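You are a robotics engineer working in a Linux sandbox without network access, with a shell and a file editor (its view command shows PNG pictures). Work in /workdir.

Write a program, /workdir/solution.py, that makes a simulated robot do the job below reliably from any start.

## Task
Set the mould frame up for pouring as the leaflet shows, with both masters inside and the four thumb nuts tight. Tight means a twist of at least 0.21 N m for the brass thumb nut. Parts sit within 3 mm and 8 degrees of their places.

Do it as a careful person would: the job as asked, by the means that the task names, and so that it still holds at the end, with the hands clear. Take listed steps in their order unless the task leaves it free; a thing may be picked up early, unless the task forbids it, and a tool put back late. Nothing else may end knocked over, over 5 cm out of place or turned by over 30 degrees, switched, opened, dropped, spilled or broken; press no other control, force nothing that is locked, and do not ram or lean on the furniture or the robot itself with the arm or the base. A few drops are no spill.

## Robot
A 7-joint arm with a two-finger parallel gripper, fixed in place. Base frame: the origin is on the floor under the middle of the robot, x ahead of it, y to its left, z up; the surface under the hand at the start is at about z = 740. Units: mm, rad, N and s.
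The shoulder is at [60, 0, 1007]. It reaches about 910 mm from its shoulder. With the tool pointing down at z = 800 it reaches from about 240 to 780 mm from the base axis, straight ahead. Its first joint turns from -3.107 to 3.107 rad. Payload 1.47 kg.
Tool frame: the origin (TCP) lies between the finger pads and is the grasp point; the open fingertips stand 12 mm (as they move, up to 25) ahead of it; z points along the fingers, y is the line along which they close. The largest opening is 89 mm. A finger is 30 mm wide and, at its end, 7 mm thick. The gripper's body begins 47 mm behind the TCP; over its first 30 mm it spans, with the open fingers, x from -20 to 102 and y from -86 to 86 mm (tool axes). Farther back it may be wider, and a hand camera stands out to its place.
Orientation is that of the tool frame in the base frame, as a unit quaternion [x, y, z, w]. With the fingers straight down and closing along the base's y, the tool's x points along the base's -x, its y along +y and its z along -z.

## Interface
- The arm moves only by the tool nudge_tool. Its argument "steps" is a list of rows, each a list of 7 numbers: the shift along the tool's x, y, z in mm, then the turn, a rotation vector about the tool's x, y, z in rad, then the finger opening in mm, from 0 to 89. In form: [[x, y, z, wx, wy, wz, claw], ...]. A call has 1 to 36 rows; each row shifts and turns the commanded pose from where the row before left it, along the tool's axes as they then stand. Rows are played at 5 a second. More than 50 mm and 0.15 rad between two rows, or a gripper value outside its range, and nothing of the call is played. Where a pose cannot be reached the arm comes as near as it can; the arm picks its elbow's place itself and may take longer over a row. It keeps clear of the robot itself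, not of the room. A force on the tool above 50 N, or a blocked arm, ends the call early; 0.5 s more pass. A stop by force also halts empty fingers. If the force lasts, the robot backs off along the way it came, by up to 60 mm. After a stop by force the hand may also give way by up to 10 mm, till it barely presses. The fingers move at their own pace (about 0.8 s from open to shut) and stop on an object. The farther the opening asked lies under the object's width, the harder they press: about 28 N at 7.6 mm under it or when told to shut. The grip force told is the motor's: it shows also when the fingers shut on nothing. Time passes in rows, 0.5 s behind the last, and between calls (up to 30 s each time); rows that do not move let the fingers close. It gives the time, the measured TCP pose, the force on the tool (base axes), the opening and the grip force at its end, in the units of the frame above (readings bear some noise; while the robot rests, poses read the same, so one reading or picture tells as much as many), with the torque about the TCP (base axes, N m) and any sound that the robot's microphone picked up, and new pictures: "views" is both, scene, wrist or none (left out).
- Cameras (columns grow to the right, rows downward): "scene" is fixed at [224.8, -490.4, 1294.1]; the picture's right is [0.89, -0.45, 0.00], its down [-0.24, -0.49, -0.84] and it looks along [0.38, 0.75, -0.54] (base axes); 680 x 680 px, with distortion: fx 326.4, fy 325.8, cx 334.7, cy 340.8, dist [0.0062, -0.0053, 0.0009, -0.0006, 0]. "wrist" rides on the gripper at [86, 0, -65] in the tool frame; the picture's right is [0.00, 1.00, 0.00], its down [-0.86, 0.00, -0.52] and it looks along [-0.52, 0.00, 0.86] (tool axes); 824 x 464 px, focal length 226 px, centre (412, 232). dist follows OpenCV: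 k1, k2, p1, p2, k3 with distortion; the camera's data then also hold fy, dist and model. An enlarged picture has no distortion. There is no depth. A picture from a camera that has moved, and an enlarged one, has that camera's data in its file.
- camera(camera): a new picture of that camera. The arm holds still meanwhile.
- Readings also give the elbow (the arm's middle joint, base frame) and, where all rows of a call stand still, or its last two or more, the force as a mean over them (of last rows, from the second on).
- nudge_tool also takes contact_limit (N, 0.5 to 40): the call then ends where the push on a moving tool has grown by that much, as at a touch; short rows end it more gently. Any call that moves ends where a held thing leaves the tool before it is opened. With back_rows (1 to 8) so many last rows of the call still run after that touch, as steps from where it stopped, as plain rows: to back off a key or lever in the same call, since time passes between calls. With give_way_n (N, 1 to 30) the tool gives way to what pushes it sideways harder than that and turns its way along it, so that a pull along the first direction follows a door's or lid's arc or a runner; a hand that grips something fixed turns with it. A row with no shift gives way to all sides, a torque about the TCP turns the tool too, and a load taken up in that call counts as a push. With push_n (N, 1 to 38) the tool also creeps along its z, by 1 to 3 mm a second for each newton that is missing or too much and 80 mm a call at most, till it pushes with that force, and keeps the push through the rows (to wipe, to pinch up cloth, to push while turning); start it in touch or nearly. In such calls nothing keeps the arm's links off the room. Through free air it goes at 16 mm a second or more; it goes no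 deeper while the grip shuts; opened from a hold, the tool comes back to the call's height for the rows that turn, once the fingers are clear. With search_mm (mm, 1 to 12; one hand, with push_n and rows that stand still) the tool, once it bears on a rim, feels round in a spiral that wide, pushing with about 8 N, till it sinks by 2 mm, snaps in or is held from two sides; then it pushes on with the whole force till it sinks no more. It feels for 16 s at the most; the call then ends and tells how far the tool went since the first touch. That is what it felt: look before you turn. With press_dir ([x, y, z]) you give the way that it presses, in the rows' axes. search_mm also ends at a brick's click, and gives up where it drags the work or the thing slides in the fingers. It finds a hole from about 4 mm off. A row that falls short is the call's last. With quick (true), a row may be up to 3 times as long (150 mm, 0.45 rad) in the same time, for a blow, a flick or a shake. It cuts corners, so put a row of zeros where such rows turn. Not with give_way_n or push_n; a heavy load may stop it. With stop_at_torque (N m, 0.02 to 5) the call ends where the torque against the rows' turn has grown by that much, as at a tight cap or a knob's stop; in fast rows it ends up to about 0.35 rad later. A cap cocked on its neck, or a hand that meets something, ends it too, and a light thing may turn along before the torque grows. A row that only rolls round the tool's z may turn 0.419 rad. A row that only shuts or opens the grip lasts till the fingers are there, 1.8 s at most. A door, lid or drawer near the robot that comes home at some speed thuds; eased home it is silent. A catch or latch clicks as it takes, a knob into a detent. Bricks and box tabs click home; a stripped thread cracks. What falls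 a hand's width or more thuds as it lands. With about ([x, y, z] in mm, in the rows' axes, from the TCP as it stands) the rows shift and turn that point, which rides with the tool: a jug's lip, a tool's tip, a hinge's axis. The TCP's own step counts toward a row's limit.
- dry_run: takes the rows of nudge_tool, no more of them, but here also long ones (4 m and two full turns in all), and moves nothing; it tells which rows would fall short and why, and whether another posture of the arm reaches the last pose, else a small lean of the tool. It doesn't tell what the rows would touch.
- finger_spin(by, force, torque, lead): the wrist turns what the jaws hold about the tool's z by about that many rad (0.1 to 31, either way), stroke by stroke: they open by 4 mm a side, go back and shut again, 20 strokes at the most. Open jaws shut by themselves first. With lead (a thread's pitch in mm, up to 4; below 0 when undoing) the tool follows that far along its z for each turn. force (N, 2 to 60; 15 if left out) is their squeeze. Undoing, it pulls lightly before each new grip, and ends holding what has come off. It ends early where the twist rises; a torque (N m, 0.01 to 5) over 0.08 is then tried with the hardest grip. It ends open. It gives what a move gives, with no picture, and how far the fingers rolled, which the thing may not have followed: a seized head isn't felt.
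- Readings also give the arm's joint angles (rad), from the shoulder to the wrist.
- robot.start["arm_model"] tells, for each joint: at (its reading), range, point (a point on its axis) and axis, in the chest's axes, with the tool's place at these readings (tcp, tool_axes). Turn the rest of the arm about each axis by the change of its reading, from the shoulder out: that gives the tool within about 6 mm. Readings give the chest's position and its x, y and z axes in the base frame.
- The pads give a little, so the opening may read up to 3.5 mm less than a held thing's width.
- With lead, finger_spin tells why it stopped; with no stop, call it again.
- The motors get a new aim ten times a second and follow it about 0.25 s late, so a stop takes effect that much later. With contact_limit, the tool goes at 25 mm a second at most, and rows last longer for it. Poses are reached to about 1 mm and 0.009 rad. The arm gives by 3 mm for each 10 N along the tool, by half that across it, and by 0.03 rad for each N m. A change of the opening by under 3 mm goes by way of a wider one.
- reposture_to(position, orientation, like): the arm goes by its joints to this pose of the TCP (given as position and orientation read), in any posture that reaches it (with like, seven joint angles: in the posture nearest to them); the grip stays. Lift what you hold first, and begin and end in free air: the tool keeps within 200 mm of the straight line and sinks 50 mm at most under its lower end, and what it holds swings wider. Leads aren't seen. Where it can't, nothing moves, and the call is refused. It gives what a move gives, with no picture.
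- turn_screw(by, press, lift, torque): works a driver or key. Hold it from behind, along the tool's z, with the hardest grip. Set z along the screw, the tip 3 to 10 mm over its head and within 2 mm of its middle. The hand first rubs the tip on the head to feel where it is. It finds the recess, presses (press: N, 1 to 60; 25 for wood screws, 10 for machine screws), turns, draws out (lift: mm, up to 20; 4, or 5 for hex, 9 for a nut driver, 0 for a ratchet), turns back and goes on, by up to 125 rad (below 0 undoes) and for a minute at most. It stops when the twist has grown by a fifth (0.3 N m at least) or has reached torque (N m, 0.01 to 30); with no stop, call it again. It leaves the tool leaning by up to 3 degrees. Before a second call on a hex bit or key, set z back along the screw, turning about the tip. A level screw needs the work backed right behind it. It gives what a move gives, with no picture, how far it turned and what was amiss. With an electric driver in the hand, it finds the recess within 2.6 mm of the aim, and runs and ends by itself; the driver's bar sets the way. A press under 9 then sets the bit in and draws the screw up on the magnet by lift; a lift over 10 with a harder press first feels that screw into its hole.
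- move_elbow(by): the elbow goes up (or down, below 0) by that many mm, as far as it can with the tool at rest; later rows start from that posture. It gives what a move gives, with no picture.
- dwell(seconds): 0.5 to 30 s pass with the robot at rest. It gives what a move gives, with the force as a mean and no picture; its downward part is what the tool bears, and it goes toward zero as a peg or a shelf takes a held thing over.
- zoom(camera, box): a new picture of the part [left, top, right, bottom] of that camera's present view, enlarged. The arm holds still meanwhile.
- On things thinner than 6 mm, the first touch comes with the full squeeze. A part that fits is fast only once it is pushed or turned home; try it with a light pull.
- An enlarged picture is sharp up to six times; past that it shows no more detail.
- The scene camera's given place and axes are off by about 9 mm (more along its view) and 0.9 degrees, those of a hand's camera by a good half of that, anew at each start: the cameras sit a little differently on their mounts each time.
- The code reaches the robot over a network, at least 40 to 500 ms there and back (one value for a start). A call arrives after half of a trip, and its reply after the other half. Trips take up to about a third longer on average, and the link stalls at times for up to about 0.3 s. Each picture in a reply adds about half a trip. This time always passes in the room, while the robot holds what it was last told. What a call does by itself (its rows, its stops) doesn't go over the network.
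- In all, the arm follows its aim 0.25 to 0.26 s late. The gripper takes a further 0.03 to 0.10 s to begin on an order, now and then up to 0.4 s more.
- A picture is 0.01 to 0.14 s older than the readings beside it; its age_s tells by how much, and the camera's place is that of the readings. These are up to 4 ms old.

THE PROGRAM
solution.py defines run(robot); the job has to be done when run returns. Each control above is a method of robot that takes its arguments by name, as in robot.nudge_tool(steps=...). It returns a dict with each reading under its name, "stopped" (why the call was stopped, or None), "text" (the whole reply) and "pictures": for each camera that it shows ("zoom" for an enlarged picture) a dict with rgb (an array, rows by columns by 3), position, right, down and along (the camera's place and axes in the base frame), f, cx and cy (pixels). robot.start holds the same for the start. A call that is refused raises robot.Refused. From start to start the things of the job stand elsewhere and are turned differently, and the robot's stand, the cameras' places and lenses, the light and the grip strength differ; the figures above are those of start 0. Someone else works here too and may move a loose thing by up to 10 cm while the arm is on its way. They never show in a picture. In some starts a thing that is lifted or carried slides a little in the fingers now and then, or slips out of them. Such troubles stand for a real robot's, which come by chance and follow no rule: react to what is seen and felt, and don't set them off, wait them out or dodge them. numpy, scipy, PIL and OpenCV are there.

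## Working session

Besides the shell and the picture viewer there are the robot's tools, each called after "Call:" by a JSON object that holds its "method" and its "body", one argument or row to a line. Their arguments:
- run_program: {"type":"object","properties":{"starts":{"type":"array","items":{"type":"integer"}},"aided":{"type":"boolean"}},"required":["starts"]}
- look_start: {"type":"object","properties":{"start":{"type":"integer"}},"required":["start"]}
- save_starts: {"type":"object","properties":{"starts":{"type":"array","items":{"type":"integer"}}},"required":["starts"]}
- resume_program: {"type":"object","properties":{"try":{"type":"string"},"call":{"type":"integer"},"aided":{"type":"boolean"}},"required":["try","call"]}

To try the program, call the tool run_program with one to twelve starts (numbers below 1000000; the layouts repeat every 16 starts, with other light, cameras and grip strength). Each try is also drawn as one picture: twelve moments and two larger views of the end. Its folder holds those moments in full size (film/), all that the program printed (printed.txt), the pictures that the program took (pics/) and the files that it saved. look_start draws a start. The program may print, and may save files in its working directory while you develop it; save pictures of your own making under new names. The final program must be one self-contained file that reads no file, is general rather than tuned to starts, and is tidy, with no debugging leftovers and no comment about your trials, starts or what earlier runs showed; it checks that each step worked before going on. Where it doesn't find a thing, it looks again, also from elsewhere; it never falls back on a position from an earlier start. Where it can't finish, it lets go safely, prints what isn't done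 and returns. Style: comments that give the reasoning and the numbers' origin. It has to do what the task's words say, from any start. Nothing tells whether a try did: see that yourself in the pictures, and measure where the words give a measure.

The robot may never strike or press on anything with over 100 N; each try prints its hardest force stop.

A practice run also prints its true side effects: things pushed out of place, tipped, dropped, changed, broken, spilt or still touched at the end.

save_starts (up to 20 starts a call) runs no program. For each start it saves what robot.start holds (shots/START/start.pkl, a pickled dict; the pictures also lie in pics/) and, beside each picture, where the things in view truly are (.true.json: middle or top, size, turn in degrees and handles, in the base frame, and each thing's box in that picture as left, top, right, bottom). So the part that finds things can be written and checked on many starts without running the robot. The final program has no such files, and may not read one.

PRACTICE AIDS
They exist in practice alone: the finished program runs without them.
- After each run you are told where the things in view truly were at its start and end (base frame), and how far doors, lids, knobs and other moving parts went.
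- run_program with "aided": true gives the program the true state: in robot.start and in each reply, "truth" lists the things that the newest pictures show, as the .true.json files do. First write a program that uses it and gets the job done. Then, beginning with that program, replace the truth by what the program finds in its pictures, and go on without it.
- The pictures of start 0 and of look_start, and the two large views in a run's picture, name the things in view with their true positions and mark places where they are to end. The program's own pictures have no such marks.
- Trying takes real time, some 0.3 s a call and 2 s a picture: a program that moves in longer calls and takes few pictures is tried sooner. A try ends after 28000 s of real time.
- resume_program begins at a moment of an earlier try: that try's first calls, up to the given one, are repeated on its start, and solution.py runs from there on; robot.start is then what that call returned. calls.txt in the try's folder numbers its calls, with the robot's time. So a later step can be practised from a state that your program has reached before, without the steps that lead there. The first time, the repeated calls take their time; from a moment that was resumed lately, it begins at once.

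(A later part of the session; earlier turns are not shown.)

```bash
cd /workdir && wc -l dev/src/*.py && cat dev/build.sh
```

```text
   151 dev/src/a_head.py
   266 dev/src/b_parts.py
   176 dev/src/c_arm.py
    98 dev/src/d_view.py
   174 dev/src/e_fit.py
   301 dev/src/f_find.py
   158 dev/src/g_plan.py
   359 dev/src/h_bench.py
   397 dev/src/i_work.py
  2080 total
#!/bin/bash
# usage: build.sh [final | extra files...]
cd /workdir
cat dev/src/*.py > dev/sol.py
if [ "$1" = final ]; then cp dev/sol.py solution.py; else cat dev/sol.py "$@" dev/rec.py > solution.py; fi
echo 'DBG = print' >> dev/sol.py
python3 -m py_compile solution.py && wc -l solution.py
```

```bash
cd /workdir && cat dev/src/a_head.py dev/src/b_parts.py
```

```text
"""Sets the mould frame up for pouring, in the leaflet's order.

Keys, masters, corner posts, short walls, long walls, top plate, thumb nuts, funnel.

All finding is done with the wrist camera, whose mount is first calibrated on the mould's floor. Things are found
roughly by colour in wide pictures, then to a few tenths of a millimetre by fitting their outline in enlarged ones.
Each part is looked at before the grasp, in the fingers and in its place. Units: mm, rad, N, s.
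"""
import collections
import contextlib
import functools
import itertools

import cv2
import numpy as np
from scipy.optimize import least_squares
from scipy.spatial import ConvexHull, cKDTree
from scipy.spatial.transform import Rotation

X, Y, Z = np.eye(3)
DEG = np.pi / 180


class Trouble(Exception):
    """A step did not work out; the text says which and how."""


# ---------------------------------------------------------------------------------------------------------------------
# Geometry
# ---------------------------------------------------------------------------------------------------------------------

def norm(v):
    return np.linalg.norm(v, axis=-1)


def unit(v):
    return v / np.maximum(norm(v), 1e-9)[..., None]


def wrap(angle, period=2 * np.pi):
    return (angle + period / 2) % period - period / 2


def turn(vector):
    return cv2.Rodrigues(np.asarray(vector, float))[0]


def turn_vector(matrix):
    return Rotation.from_matrix(matrix).as_rotvec()


def level(angle):
    """The horizontal unit vector with this heading."""
    return np.array([np.cos(angle), np.sin(angle), 0.0])


def heading(v):
    return np.arctan2(v[1], v[0])


class Pose:
    """A rigid frame: place p and axes R (as columns). Calling it takes points from that frame to its parent."""

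    def __init__(self, p=(0, 0, 0), R=np.eye(3)):
        self.p, self.R = np.array(p, float), np.array(R, float)

    def __call__(self, points):
        return np.asarray(points, float) @ self.R.T + self.p

    def __matmul__(self, other):
        return Pose(self(other.p), self.R @ other.R)

    def inv(self):
        return Pose(-self.p @ self.R, self.R.T)

    def shifted(self, by):
        return Pose(self.p + by, self.R)

    def turned(self, vector, about):
        R = turn(vector)
        return Pose(R @ (self.p - about) + about, R @ self.R)

    @property
    def yaw(self):
        return heading(self.R[:, 0])

    @property
    def lean(self):
        """The angle between its z axis and straight up."""
        return np.arccos(np.clip(self.R[2, 2], -1, 1))


def upright(p, yaw=0.0):
    return Pose(p, turn(Z * yaw))


def tool_axes(yaw, tilt=0.0):
    """Fingers down with the camera toward the heading yaw, then swung by tilt toward the camera's side."""
    return turn(Z * yaw) @ np.diag([1.0, -1.0, -1.0]) @ turn(Y * tilt)


def box(x, y, z):
    """The corners of a box; each extent is (from, to) or a half width."""
    return np.array(list(itertools.product(*[(-e, e) if np.isscalar(e) else e for e in (x, y, z)])), float)


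def lathe(*profile, sides=32):
    """The corners of a convex solid of revolution with this (radius, height) profile."""
    ring = np.array([level(a) for a in np.arange(sides) * 2 * np.pi / sides])
    return np.concatenate([ring * r + Z * h for r, h in profile])


class Solid:
    """A shape made of convex pieces, each given by its corners."""

    def __init__(self, *pieces):
        self.pieces = pieces
        self.hulls = [ConvexHull(piece) for piece in pieces]
        self.planes = [np.unique(hull.equations.round(5), axis=0) for hull in self.hulls]
        self.corners = np.concatenate(pieces)
        self.middle = (self.corners.min(0) + self.corners.max(0)) / 2
        self.size = np.ptp(self.corners, axis=0)

    def distances(self, points):
        """About how far the points are outside the solid; below 0 inside."""
        return np.min([(points @ planes[:, :3].T + planes[:, 3]).max(1) for planes in self.planes], axis=0)

    def hides(self, eye, points, margin=0.0):
        """Which points lie behind the solid, grown by margin, for this eye (all in the solid's frame)."""
        hidden = np.zeros(len(points), bool)
        for planes in self.planes:
            outside = planes[:, :3] @ eye + planes[:, 3] - margin
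            closing = (eye - points) @ planes[:, :3].T
            crossing = outside / np.where(abs(closing) < 1e-9, 1e-9, closing)
            enters = np.where(closing >= 0, crossing, 0).max(1)
            leaves = np.where(closing < 0, crossing, 1).min(1)
            hidden |= np.maximum(enters, 0) < np.minimum(leaves, 1)
        return hidden

    def skin(self, spacing):
        """Points that cover the surface, at most about this far apart."""
        points = []
        for piece, hull in zip(self.pieces, self.hulls):
            for a, b, c in piece[hull.simplices]:
                n = int(max(norm(b - a), norm(c - a), norm(c - b)) / spacing * 1.5) + 1
                i, j = np.nonzero(np.add.outer(np.arange(n + 1), np.arange(n + 1)) <= n)
                points.append(a + np.outer(i / n, b - a) + np.outer(j / n, c - a))
        points = np.concatenate([self.corners] + points)
        return points[np.unique(np.round(points / spacing * 1.3), axis=0, return_index=True)[1]]


# ---------------------------------------------------------------------------------------------------------------------
# The hand and the things of the job
# ---------------------------------------------------------------------------------------------------------------------

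def gripper_boxes(opening):
    """The hand as boxes (frame, half sizes) in the tool frame, measured in pictures of it from two sides."""
    tip, half = tip_reach(opening), opening / 2

    def block(x, y, z):
        corners = box(x, y, z)
        return Pose(corners.mean(0)), np.ptp(corners, axis=0) / 2

    def link(a, b, wide):
        a, b = np.array([0, *a]), np.array([0, *b])
        return Pose((a + b) / 2, turn(X * np.arctan2(*(b - a)[:0:-1]))), np.array([wide, norm(b - a) / 2 + 5, 6])

    boxes = [block(22, 52, (-190, -47)), block(38, 40, (-190, -70)),  # the oval body
             block((-57, -30), 25, (-120, -78)),  # connector
             block((66, 110), 16, (-102, -55)), block((30, 80), 6, (-125, -80)),  # camera and its bracket
             block(48, 48, (-300, -190))]  # wrist
    knuckle = np.array([52 + 0.3 * opening, -38 - 0.3 * opening])
    for side in (1, -1):
        inner, outer = (side * (half + 11), tip - 46), (side * (half + 26), tip - 61)
        boxes += [block(15.5, (side * half, side * (half + 7)), (tip - 39, tip)),  # pad
                  block(8, (side * (half + 7), side * (half + 13.5)), (tip - 46, tip - 8)),  # its backing
                  link(inner, (side * 20, -76), 14), link(inner, outer, 9), link(outer, knuckle * (side, 1), 9)]
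    return boxes


@functools.cache
def gripper_solid(opening):
    """What the hand's own camera can see of the hand."""
    boxes = gripper_boxes(opening)
    return Solid(*[frame(box(*half)) for frame, half in boxes[:1] + boxes[6:]])


def rim(height, depth, outlines=(), holes=(), spacing=3.0):
    """Points along the edges of a level face, the way out of the face at each, and how deep its side walls go.

    An outline is a list of corners with the face on its left; a hole is (x, y, radius).
    """
    points, outward = [], []
    for corners in outlines:
        corners = np.array([(*corner, height) for corner in corners], float)
        for a, b in zip(corners, np.roll(corners, -1, 0)):
            n = max(2, int(norm(b - a) / spacing))
            points += [a + (b - a) * (i + 1) / (n + 1) for i in range(n)]
            outward += [np.cross(unit(b - a), Z)] * n
    for x, y, radius in holes:
        n = max(16, int(2 * np.pi * radius / spacing))
        for angle in np.arange(n) * 2 * np.pi / n:
            points.append((x, y, height) + radius * level(angle))
            outward.append(-level(angle))
    return np.array(points), np.array(outward), depth


def mirrored(*corners):
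    """The whole outline of a shape with two mirror lines, from its corners in the first quadrant."""
    half = list(corners) + [(-x, y) for x, y in corners[::-1]]
    return half + [(-x, -y) for x, y in half]


def chroma(colours):
    """Red and blue against green, as logarithms: these don't change with the brightness."""
    logs = np.log(colours + 6.0)
    return logs[..., 0] - logs[..., 1], logs[..., 2] - logs[..., 1]


def ramp(value, zero, one):
    return np.clip((value - zero) / (one - zero), 0, 1)


def tinted(*tints, strictness=1.0):
    """A function that tells how much colours lean from grey toward one of these (red, blue) chromas, from 0 to 1."""
    def likeness(colours):
        red, blue = chroma(colours)
        leans = [(red * r + blue * b - strictness * abs(red * b - blue * r)) / (r * r + b * b) for r, b in tints]
        return ramp(np.max(leans, axis=0), 0.25, 0.55)
    return likeness


def black(colours):
    red, blue = chroma(colours)
    return ramp(colours.max(-1), 115, 75) * ramp(np.hypot(red + 0.03, blue - 0.1), 0.35, 0.2)


def anodised(colours):
    """Black, or the grey of a black face that mirrors the lamp; that is bluer than a shadow on the mat."""
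    red, blue = chroma(colours)
    sheen = ramp(colours.max(-1), 145, 125) * ramp(np.hypot(red + 0.01, blue - 0.17), 0.11, 0.06)
    return np.maximum(black(colours), sheen)


def acrylic(colours):
    """The clear walls take about a seventh of the red out of what lies behind them."""
    red, blue = chroma(colours)
    return ramp(red + 0.3 * blue, -0.04, -0.085) * ramp(red, -0.42, -0.3) * ramp(abs(blue - 0.1), 0.16, 0.12)


def either_way(*axes):
    return np.array([sign * axis for axis in axes for sign in (1, -1)])


def round_stances(tilt):
    """A round part stands on its foot, lies at this tilt, or is upside down."""
    return [Z[None], lathe((np.sin(tilt * DEG), np.cos(tilt * DEG)), sides=120), -Z[None]]


class Kind:
    """A sort of thing. Its frame has the origin under its middle and z up, as it stands in the mould."""

    count = 1
    period = 0.0  # it looks the same when turned by this; 0 if it is round
    rim = None  # the edges to fit, if not the silhouette
    samples = 140  # points on its silhouette
    distinct = 0.8  # how much it speaks against an edge that the far side has the thing's colour too
    good = 0.5  # the least quality of a fit that counts as seeing it
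    marks = ()  # heights at which it shows its colour to the survey
    width = 0.0  # where the fingers take it by its sides
    tips = 0.0  # how high on it the fingertips stand in a straight grip
    waist = 0.0  # the height at which a slanting grip takes it
    corner = 0.0  # how far from its middle, along x, such a grip may take it too
    across = 0.0  # the heading of the pads on it
    straddle = 2.0  # the opening at which the fingertips rest on its top
    stances = ()  # the ways to set it down, best first: for each, the directions in it that may then point up

    def __init__(self, name, solid, likeness, **more):
        self.name, self.solid, self.likeness, self.mark_likeness = name, solid, likeness, likeness
        self.radius, self.height = norm(solid.corners[:, :2]).max(), solid.corners[:, 2].max()
        self.__dict__.update(more)

    def skin(self):
        return self.solid.skin(np.clip(self.radius / 20, 3, 10))

    @property
    def core(self):
        """Points well inside it."""
        return np.concatenate([0.6 * piece + 0.4 * piece.mean(0) for piece in self.solid.pieces])

    @property
    def girth(self):
        """About how high it is when it has fallen over."""
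        return min(self.width, self.height)

    def turns(self, step=10 * DEG):
        return np.arange(0, 2 * np.pi - 0.01, self.period or step)

    def centred(self, middle, R):
        return Pose(middle - R @ self.solid.middle, R)

    def resting(self, spot, R):
        """Its pose when it lies with these axes on level ground, with its middle over this spot."""
        return Pose(spot - R @ self.solid.middle * (1, 1, 0) - Z * (self.solid.corners @ R[2]).min(), R)


def toppled(R, stance):
    """A part's axes turned the shortest way into this stance."""
    up = R @ stance[np.argmax(stance @ R[2])] + 1e-6 * X
    return turn(unit(np.cross(up, Z)) * np.arctan2(norm(up[:2]), up[2])) @ R


# Sizes and colours were measured in calibrated, enlarged pictures of the parts; white paper has a brightness of 200.
TABLE = 740.0
SEAT, FLOOR_TOP, PLATE_SEAT, PLATE_TOP, ROD_TOP = 16.5, 24.0, 76.5, 84.5, 97.0  # heights in the mould frame
RODS = [(x, y) for x in (-65, 65) for y in (-50, 50)]
KEY_HOLES = [(x, y) for x in (-40, 40) for y in (-30, 30)]
FLOOR_HOLES = [(x, y, 5.5) for x, y in KEY_HOLES] + [(-22, 0, 12.5), (24, 0, 9.5)]
RACK_SLOTS, RACK_FLOOR = (np.arange(4) - 1.5) * 36.7, 8.0
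LEAFLET_SLOPE = 60 * DEG
ROOM_WALL = 190.0  # behind the leaflet's foot, less 10 mm in case the stand is askew

FLOOR = Kind("mould floor", Solid(box(61.9, 46.9, (SEAT, FLOOR_TOP))), None,
             rim=rim(FLOOR_TOP, 8, [mirrored((61.9, 38.4), (53.4, 38.4), (53.4, 46.9))], FLOOR_HOLES))
BASE = Kind("mould frame base", Solid(box(85, 70, (0, SEAT)), *FLOOR.solid.pieces,
                                      *[lathe((3, SEAT), (3, ROD_TOP), sides=8) + (*rod, 0) for rod in RODS]), None)
LEAFLET_BOARD = Kind("leaflet", Solid(box((7, 307), 210, (-3, 0))), None,
                     rim=rim(0, 0, [[(7, -210), (307, -210), (307, 210), (7, 210)]], spacing=10))
LEAFLET = Kind("leaflet", Solid(np.r_[box((-3, 7), 210, 0), box((153, 163), 210, (270, 270))],  # board
                                np.r_[box((0, 200), 135, 0), box((153, 170), 135, (270, 270))],  # its props
                                box((0, 200), 210, (0, 5))), None)  # foot

WOOD = tinted((0.23, -0.33))
RACK = Kind("rack", Solid(box(44.5, 70.5, (0, RACK_FLOOR)),
                          *[box(44.5, 3, (0, 20)) + Y * (slot + side) for slot in RACK_SLOTS for side in (-6.3, 6.3)]),
            WOOD, samples=300, mark_likeness=acrylic, marks=(22, 40, 62))  # the survey finds it by its walls
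CRADLE = Kind("cradle", Solid(box((-49, -37), 70, (0, 14)), box((37, 49), 70, (0, 14))), WOOD)
BLOCK = Kind("wooden block", Solid(box(20, 20, (0, 30))), WOOD, period=np.pi / 2, marks=(10, 25), good=0.4)

KEY = Kind("blue key", Solid(lathe((4.5, 0), (5, 0.6), (5, 8)), lathe((6.9, 8), (6.9, 18.9), (5.7, 20.6), (3, 22))),
           tinted((-0.41, 0.46)), count=4, marks=(10, 17), width=14, tips=10.2, waist=14, stances=round_stances(90))
TOADSTOOL = Kind("toadstool master", Solid(lathe((11.8, 0), (11.8, 8), (12.7, 14), (10, 28)),
                                           lathe((16.2, 28.3), (16.2, 31.3), (12.5, 38), (7.1, 42), (2, 44.5))),
                 tinted((0.7, -0.07), (0.1, -0.25)), mark_likeness=tinted((0.7, -0.07)), marks=(32, 38),
                 width=33, tips=23.5, waist=30, good=0.25, stances=round_stances(81))
ACORN = Kind("acorn master", Solid(lathe((8.8, 0), (8.8, 10)), lathe((11.8, 10), (14, 15), (13.8, 20)),
                                   lathe((12.6, 20), (12.6, 31), (10.3, 36), (6, 40), (1, 44))),
             tinted((0.3, -0.52), (0.35, -0.2)), marks=(25, 35), width=25.2, tips=23.5, waist=28,
             stances=round_stances(101))
POST = Kind("corner post", Solid(box(5.4, 5.4, (0, 60)), *[box(3.9, 3.9, (0, 60)) + (x, y, 0)
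                                                           for x in (-7.05, 7.05) for y in (-7.05, 7.05)]),
            anodised, mark_likeness=black, count=4, period=np.pi / 2, marks=(10, 30, 52), width=22, tips=33, waist=48,
            good=0.35, straddle=12, stances=[either_way(Z), either_way(X, Y)], distinct=0.4)  # shadows are black too
WALLS = SHORT_WALL, LONG_WALL = [
    Kind(name, Solid(box(half, 2.5, (0, 59))), acrylic, count=2, period=np.pi, samples=400, width=5, tips=37, waist=48,
         corner=half - 20, good=0.35, stances=[either_way(Z), either_way(X), either_way(Y)])
    for name, half in (("short wall", 44), ("long wall", 59))]
PLATE = Kind("top plate", Solid(box(12, 37, (0, 8)), *[box(13, 37, (0, 8)) + X * x for x in (-65, 65)],
                                *[box(78, 13, (0, 8)) + Y * y for y in (-50, 50)]),
             tinted((-1.0, 0.1)), period=np.pi, width=24, tips=-4, waist=4, across=np.pi / 2,
             marks=(20,), stances=[either_way(Z)],
             rim=rim(8, 8, [mirrored((78, 63))] + [np.array(mirrored((20, 37))[::-1]) + (x, 0) for x in (-32, 32)],
                     [(*rod, 4.1) for rod in RODS] + [(0, 0, 5.7)]))
NUT = Kind("thumb nut", Solid(lathe((7, 0), (7, 4.3)), lathe((13.7, 4.3), (13.7, 13.4))),
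           tinted((0.21, -0.92), strictness=1.5), count=4, marks=(7, 12), width=27.5, tips=3.5, waist=8.5, good=0.4,
           stances=round_stances(90),
           rim=rim(13.4, 9, [[13.7 * level(a)[:2] for a in np.arange(24) * 15 * DEG]], [(0, 0, 3.5)]))
ROD_TIP = Kind("rod", Solid(lathe((3, 0), (3, 11.5), (2.2, 12.5), sides=16)),
               lambda colours: 1 - PLATE.likeness(colours))
FUNNEL = Kind("funnel", Solid(lathe((5, 0), (5, 19)), lathe((8.3, 19), (8.3, 23)),
                              lathe((8.3, 23), (20, 39.6), (20, 49.7))),
              tinted((0.75, -1.05), (0.42, -0.4)), mark_likeness=tinted((0.75, -1.05)), marks=(35, 45),
              width=39.5, tips=36, waist=44.5, good=0.35, straddle=28, stances=round_stances(69))


class Thing:
    """Something on the table or in the mould, where it was last seen."""

    def __init__(self, kind, pose, stray=False):
        self.kind, self.pose = kind, pose
        self.stray = stray  # it has been dropped or moved
        self.width = kind.width  # between the pads, while it is held

    @property
    def middle(self):
        return self.pose(self.kind.solid.middle)

    @property
    def surroundings(self):
        """The corners of a box round it with 6 mm to spare, to aim an enlarged picture at."""
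        return self.pose(self.kind.solid.middle + box(*(self.kind.solid.size / 2 + 6)))

    @property
    def skin(self):
        return self.pose(self.kind.skin)

    @property
    def top(self):
        return self.pose(self.kind.solid.corners)[:, 2].max()

    def alike_poses(self):
        """Its pose, and that with its other end taken for the top if both ends are alike; none that is upside down."""
        if len(self.kind.stances[0]) == 1:
            return [self.pose]
        poses = self.pose, self.kind.centred(self.middle, self.pose.R * (1, -1, -1))
        return [pose for pose in poses if pose.lean < 110 * DEG]

    def distances(self, points):
        return self.kind.solid.distances(self.pose.inv()(points))

    def covers(self, spot):
        """Whether it stands over or under this spot."""
        back = self.pose.inv()
        return Solid(self.kind.solid.corners).hides(back(spot + 500 * Z), back(spot[None] - 200 * Z))[0]
```

```bash
cd /workdir && cat dev/src/c_arm.py dev/src/g_plan.py
```

```text
# ---------------------------------------------------------------------------------------------------------------------
# The arm
# ---------------------------------------------------------------------------------------------------------------------

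SHOULDER = np.array([60.0, 0.0, 1007.0])
WIDE_OPEN = 89.0
ROLL_LIMIT = 2.9  # the last joint ends at 3.05 rad either way
STRETCH = 648.0  # upper arm and forearm together, by the arm model


def tip_reach(opening):
    """How far the fingertips stand ahead of the TCP: 12 mm when wide open, and they swing on 55 mm links."""
    return np.sqrt(55.0 ** 2 - (opening / 2 - 9.0) ** 2) - 30.0


def bearing(p):
    return heading(p - SHOULDER)


def wrist_point(tool):
    """Where the forearm ends: by the arm model 247 mm behind the TCP and 76 mm off the tool's axis, robot side."""
    behind = tool.p - 247 * tool.R[:, 2]
    out = level(bearing(behind))
    return behind - 76 * unit(out - tool.R[:, 2] * (out @ tool.R[:, 2]))


def roll_and_swing(tool):
    """The tool's orientation as the wrist's roll (0: camera away from the robot) and a swing from straight down.

    Both are taken in axes that turn with the arm, x pointing away from the robot.
    """
    R = turn(-Z * bearing(tool.p)) @ tool.R
    axis = np.cross(-Z, R[:, 2])
    swing = unit(axis) * np.arctan2(norm(axis), -R[2, 2])
    return heading(turn(-swing) @ R[:, 0]), swing


def rolled_and_swung(p, roll, swing):
    return Pose(p, turn(Z * bearing(p)) @ turn(swing) @ tool_axes(roll))


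def wrist_angles(tool):
    """About what the last three joints read in this pose, with the elbow up and the hand bent forward.

    By the arm model it is 298 mm to the elbow and 351 on to the wrist, 12.75 degrees off the forearm's axis.
    """
    wrist, roll = wrist_point(tool) - SHOULDER, roll_and_swing(tool)[0]
    far = norm(wrist)
    slope = np.arccos(wrist[2] / far) + np.arccos(min((far ** 2 + 351 ** 2 - 298 ** 2) / (2 * 351 * far), 1))
    R = (turn(Z * heading(wrist)) @ turn(Y * (slope + 12.75 * DEG))).T @ tool.R
    return heading(R[:, 2]), np.arccos(min(R[2, 2], 1)), wrap(roll - heading(R[2])) - roll


def bent_back(tool):
    """Whether the hand slants so far outward that it has passed the line of the forearm."""
    return abs(wrist_angles(tool)[0]) > 145 * DEG


def roll_used(tool):
    roll = abs(roll_and_swing(tool)[0])
    return roll if bent_back(tool) else max(roll, abs(wrist_angles(tool)[2]))


def in_reach(tool):
    """Whether the arm can take this pose.

    With the wrist under 165 mm from the shoulder, the elbow folds up. With the hand nearly in line with the forearm,
    or past it and askew, the wrist swings round into its stops.
    """
    wrist = wrist_point(tool) - SHOULDER
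    if not (165 < norm(wrist) < STRETCH and norm(wrist[:2]) > 110 and tool.lean > 110 * DEG):
        return False
    twist, bend, _ = wrist_angles(tool)
    return bend > 0.22 and (abs(twist) < 115 * DEG or bent_back(tool) and bend < 1.5) and roll_used(tool) < ROLL_LIMIT


def drawn_in(tool):
    """The tool drawn toward the robot by as much as the arm would be overstretched."""
    return tool.shifted(-1.1 * level(bearing(tool.p)) * max(0, norm(wrist_point(tool) - SHOULDER) - STRETCH))


def way_between(a, b, step=45.0):
    """Poses from a to b on a straight line, one for each row, with the wrist rolling the way that its joint allows."""
    (roll_a, swing_a), (roll_b, swing_b) = roll_and_swing(a), roll_and_swing(b)
    for n in itertools.count(max(1, int(np.ceil(norm(b.p - a.p) / step)), int(abs(roll_b - roll_a) / 0.2))):
        way = [a] + [rolled_and_swung(a.p + s * (b.p - a.p), roll_a + s * (roll_b - roll_a),
                                      swing_a + s * (swing_b - swing_a)) for s in np.arange(1, n + 1) / n]
        if all(np.trace(c.R.T @ d.R) > 1 + 2 * np.cos(0.145) for c, d in zip(way, way[1:])):
            return way[1:]


class Arm:
    """Moves the tool by its measured pose and keeps the latest readings."""

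    def __init__(self, robot):
        self.robot = robot
        self.claw = WIDE_OPEN
        self.note(robot.start)

    def note(self, reply):
        self.reply = reply
        self.tool = Pose(reply["position"], Rotation.from_quat(reply["orientation"]).as_matrix())
        self.force = np.array(reply.get("mean force", reply["force"]), float)
        self.width, self.angles = reply["grip_width"], np.array(reply["joint angles"])
        return reply["stopped"]

    def call(self, control, **arguments):
        """Works one of the robot's controls; returns why it was stopped, or None."""
        try:
            return self.note(getattr(self.robot, control)(**arguments))
        except self.robot.Refused as refusal:
            raise Trouble(f"the robot refused a call: {refusal}") from refusal

    def play(self, way, **options):
        """Runs the tool through these poses, a row for each; returns why it was stopped, or None."""
        rows = []
        for a, b in zip([self.tool] + way, way):
            step = a.inv() @ b
            rows.append([round(float(v), 5) for v in (*step.p, *turn_vector(step.R), self.claw)])
        for first in range(0, len(rows), 36):
            if self.call("nudge_tool", steps=rows[first:first + 36], **options):
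                return self.reply["stopped"]
            if "push_n" not in options and norm(self.tool.p - way[:first + 36][-1].p) > 9:
                raise Trouble("the arm fell short of a pose")
        return None

    def move(self, goal, step=45.0, **options):
        return self.play(way_between(self.tool, goal, step), **options)

    def rest(self):
        self.call("dwell", seconds=0.5)

    def grip(self, opening):
        self.claw = float(np.clip(opening, 0, WIDE_OPEN))
        self.play([self.tool])

    def settle(self, goal, across=0.3, along=0.8, angle=0.004, tries=8, point=(0, 0, 0)):
        """Corrects the pose until this point of the tool is where the goal puts it.

        A move ends some 0.4 mm off at random, and the joints stick on corrections under 1 mm till these add up, so it
        takes a few tries to land within a fit's play.
        """
        for _ in range(tries):
            miss = goal(point) - self.tool(point)
            twist = norm(turn_vector(goal.R @ self.tool.R.T))
            if norm(miss[:2]) < across and abs(miss[2]) < along and twist < angle:
                break
            self.move(goal if twist > angle / 2 else self.tool.shifted(miss))

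    def lift_elbow(self):
        """The elbow drifts sideways over many moves, which uses up the wrist's roll; this brings it back up."""
        elbow = np.array(self.reply["elbow"]) - SHOULDER
        if abs(elbow @ level(bearing(wrist_point(self.tool)) + np.pi / 2)) > 75:
            self.call("move_elbow", by=150)

    def unwind(self, low, high):
        """Rolls the tool till the last joint is between these angles."""
        by = np.clip(self.angles[6], low, high) - self.angles[6]
        rolls = np.linspace(0, by, int(np.ceil(abs(by) / 0.14)) + 1)[1:]
        self.play([self.tool @ upright((0, 0, 0), roll) for roll in rolls])

    def reposture(self, goal, angles):
        """Goes by its joints to this pose and posture. It takes stages, as the robot refuses a long way at once."""
        way = way_between(self.tool, goal)
        stages = int(abs(angles - self.angles).max() / 0.7) + 1
        for k, like in enumerate(np.linspace(self.angles, angles, stages + 1)[1:], 1):
            pose = way[(len(way) - 1) * k // stages]
            if self.call("reposture_to", position=pose.p.tolist(), like=like.tolist(),
                         orientation=Rotation.from_matrix(pose.R).as_quat().tolist()):
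                raise Trouble("the arm was stopped on its way: " + self.reply["stopped"])

    def wound_up(self):
        """Whether the upper arm or the forearm is twisted by more than about a quarter turn."""
        return abs(self.angles[2]) > 1.7 or abs(self.angles[4]) > 2


# ---------------------------------------------------------------------------------------------------------------------
# Planning grips and ways that keep clear of everything
# ---------------------------------------------------------------------------------------------------------------------

CRUISE = TABLE + ROD_TOP + 24  # nothing but the leaflet is higher than a nut on the tip of a rod
LAST_DROP = 6.5  # a part that the fingers stand out under may be let go this high over the table
# Points of a pad that may take a part: how far off its middle line, how far from its tip, and a cost.
PAD_POINTS = [(0, 12, 0), (0, 4.5, 0.2), (-10, 4.5, 0.3), (10, 4.5, 0.3), (-12, 3.5, 0.6), (12, 3.5, 0.6),
              (0, 2, 1), (-13.5, 1.5, 1.5), (13.5, 1.5, 1.5)]

Grip = collections.namedtuple("Grip", "pose tool width opening")  # the poses are the part's and the tool's


class Hand:
    """The room that the hand takes up at some opening, with the thing it holds if any."""

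    def __init__(self, opening, load=None):
        boxes = gripper_boxes(opening)
        if load:
            boxes.append((Pose(load.middle, load.pose.R), load.kind.solid.size / 2))
        self.axes = np.concatenate([frame.R for frame, _ in boxes], 1)
        self.middles = np.concatenate([frame.p @ frame.R for frame, _ in boxes])
        self.halves = np.concatenate([half for _, half in boxes])
        self.corners = np.concatenate([frame(box(*half)) for frame, half in boxes])

    def distances(self, points):
        beyond = (abs(points @ self.axes - self.middles) - self.halves).reshape(len(points), len(self.halves) // 3, 3)
        return (norm(np.maximum(beyond, 0)) + np.minimum(beyond.max(2), 0)).min(1)

    def raised(self, tool, height=CRUISE):
        """The tool lifted till all of the hand is above this height."""
        return tool.shifted(Z * max(0, height - tool(self.corners)[:, 2].min()))


class Obstacles:
    """The things to keep clear of, as points on their surfaces."""

    def __init__(self, things, leaflet):
        self.things, self.leaflet = things, leaflet
        self.points = [thing.skin for thing in things]
        self.middles = np.array([thing.middle for thing in things])
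        self.radii = np.array([norm(thing.kind.solid.size) / 2 for thing in things])

    def gaps(self, hand, tool, most=25.0):
        """How near the hand or the forearm comes to the table, to the room's wall and to each thing close by."""
        corners, back, wrist = tool(hand.corners), tool.inv(), wrist_point(tool)
        gaps = [corners[:, 2].min() - TABLE, ROOM_WALL - self.leaflet.inv()(corners)[:, 0].max()]
        low, high = corners.min(0) - most, corners.max(0) + most
        for i in np.nonzero(hand.distances(back(self.middles)) < self.radii + most)[0]:
            points = self.points[i][((self.points[i] > low) & (self.points[i] < high)).all(1)]
            gaps.append(hand.distances(back(points)).min(initial=most))
        if wrist[2] < TABLE + 250:  # only a slanting hand brings the forearm, 110 mm thick, down among things
            points, along = np.concatenate(self.points) - wrist, unit(SHOULDER - wrist)
            gaps.append(norm(points - np.clip(points @ along, 0, 250)[:, None] * along).min() - 55)
        return np.minimum(gaps, most)

    def way_out(self, hand, tool):
        """The stops from this pose up above everything: straight up, or aside first from under the leaflet's board."""
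        top, side = hand.raised(tool), np.sign(self.leaflet.inv()(tool.p)[1])
        if self.leaflet.inv()(tool(hand.corners))[:, 0].max() < 0 or top.p[2] < tool.p[2] + 35:
            return [top]
        stand, low = Obstacles([Thing(LEAFLET, self.leaflet)], self.leaflet), tool.shifted(35 * Z)
        for aside in (0, 10, 20, 30):
            shift = self.leaflet.R @ (-aside, side * aside, 0)
            way = way_between(low.shifted(shift), top.shifted(shift), 15)
            if all(stand.gaps(hand, pose)[2:].min(initial=25) > 5 for pose in way):
                break
        return [low, low.shifted(shift), top.shifted(shift)] if aside else [top]

    def best_of(self, choices, hand, margin=0.8):
        """Of (tool pose, cost) pairs, the pose that the hand can best come down to, or None; and its whole cost."""
        best, least = None, np.inf
        for tool, cost in sorted(choices, key=lambda choice: choice[1]):
            if cost < least and in_reach(tool):
                gaps, roll, back = self.gaps(hand, tool), roll_used(tool), bent_back(tool)
                cost += 0.01 * roll + max(0, roll - 2.5) + max(0, norm(wrist_point(tool) - SHOULDER) - 638) / 12
                cost += 0.3 * back + (1 / np.maximum(gaps[1:], 0.1) - 1 / 25).sum()
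                if (cost < least and gaps.min() > margin
                        and all(in_reach(stop) and bent_back(stop) == back for stop in self.way_out(hand, tool))
                        and all(self.gaps(hand, tool.shifted(Z * up)).min() > margin for up in (10, 22, 35))):
                    best, least = tool, cost
        return best, least

    def grip_for(self, part):
        """The best grip on the part, or None; the fingers open less widely for it where there is little room."""
        best, least = None, np.inf
        for slanting, pose in itertools.product((False, True), part.alike_poses()):
            for width, choices in grips_on(part.kind, pose, slanting).items() if least > slanting else ():
                for spare, extra in ((14, 0), (7, 1), (4, 2.5)):
                    tool, cost = self.best_of([(tool, cost + extra) for tool, cost in choices if cost + extra < least],
                                              Hand(width + spare))
                    if cost < least:
                        best, least = Grip(pose, tool, width, width + spare), cost
        return best

    def route(self, hand, start, goal):
        """A way between two raised poses: straight, or else higher or nearer to the robot, round the leaflet."""
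        wanted = min(12, self.gaps(hand, start).min() - 1, self.gaps(hand, goal).min() - 1)
        ways = []
        for back, up in ((0, 0), (0, 50), (70, 30), (140, 30), (70, 120), (160, 120), (70, 200)):
            shift = Z * up - self.leaflet.R[:, 0] * back
            stops = [start, *[pose.shifted(shift) for pose in (start, goal) if up and in_reach(pose.shifted(shift))], goal]
            legs = list(zip(stops, stops[1:]))
            fine = [pose for a, b in legs for pose in way_between(a, b, 15)]
            gap = min(self.gaps(hand, pose).min() for pose in fine)
            ways.append((gap, [pose for a, b in legs for pose in way_between(a, b)]))
            if gap > wanted:
                break
        gap, way = max(ways, key=lambda pair: pair[0])
        if gap < min(wanted, 3):
            raise Trouble("there is no clear way for the hand")
        return way


def straight_grips(kind):
    """The tool's pose in the part's frame, the width between the pads and a cost, for grips from straight above."""
    frame = upright(Z * (kind.tips + tip_reach(kind.width)), kind.across)
    return [(frame @ Pose(X * x, tool_axes(0)), kind.width, 0.05 * abs(x)) for x in (0, -6, 6)]


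@functools.cache
def slanting_grips(kind):
    """The same for grips that reach farther, or pick up what has fallen over: by its sides, or else by its ends.

    They take the part with the middle of the pads or, where that would bring them too low, with a corner of them.
    Each further regrip that one makes necessary adds to its cost.
    """
    tilts = np.unique(np.outer((-DEG, DEG), (0, 12, 20, 28, 36, 45, 54, 62, 68, 80, 90, 105, 118, 126, 144, 180)))
    handles = [(upright((x, 0, kind.waist), kind.across), kind.width, tilts) for x in {0, kind.corner, -kind.corner}]
    handles += [(Pose((kind.corner, 0, kind.height / 2), np.column_stack([side * Y, side * Z, X])), kind.height,
                 tilts if kind.period else [0]) for side in (1, -1)]
    grips = []
    for handle, width, tilts in handles:
        hand = Hand(width + 4)
        for tilt, (x, depth, cost) in itertools.product(tilts, PAD_POINTS):
            grip = handle @ Pose(R=tool_axes(0, tilt)) @ Pose((x, 0, depth - tip_reach(width)))
            if hand.distances(grip.inv()(kind.skin[::2])).min() > 0:
                ups = np.array([stance[np.argmin(stance @ grip.R[:, 2])] for stance in kind.stances])
                slants = np.arccos(np.clip(-ups @ grip.R[:, 2], -1, 1))
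                room = (grip(hand.corners) @ ups.T).min(0) - (kind.solid.corners @ ups.T).min(0)
                for regrips in np.nonzero((room > 1 - LAST_DROP) & (slants < 69 * DEG))[0][:1]:
                    grips.append((grip, width, 1 + cost + 2 * slants[regrips] + 4 * regrips + (width != kind.width)))
    return grips


def grips_on(kind, pose, slanting):
    """For each width between the pads, the tool poses that hold a part with this pose, and their costs."""
    frames = [pose @ upright((0, 0, 0), yaw) for yaw in kind.turns((3 if slanting else 10) * DEG)]
    hands = {width: Hand(width + 4) for width in (kind.width, kind.height)}
    choices = {width: [] for width in hands}
    for grip, width, cost in slanting_grips(kind) if slanting else straight_grips(kind):
        for tool in (frame @ grip for frame in frames if frame.R[2] @ grip.R[:, 2] < -0.35):
            least = max(0, TABLE + 1 - tool(hands[width].corners)[:, 2].min())
            choices[width] += [(tool.shifted(Z * lift), cost + 0.4 * lift + abs(tool.R[2, 1]))
                               for lift in (least, least + 2.5) if lift < (min(3.6, kind.girth / 3) if slanting else 5.5)]
    return choices
```

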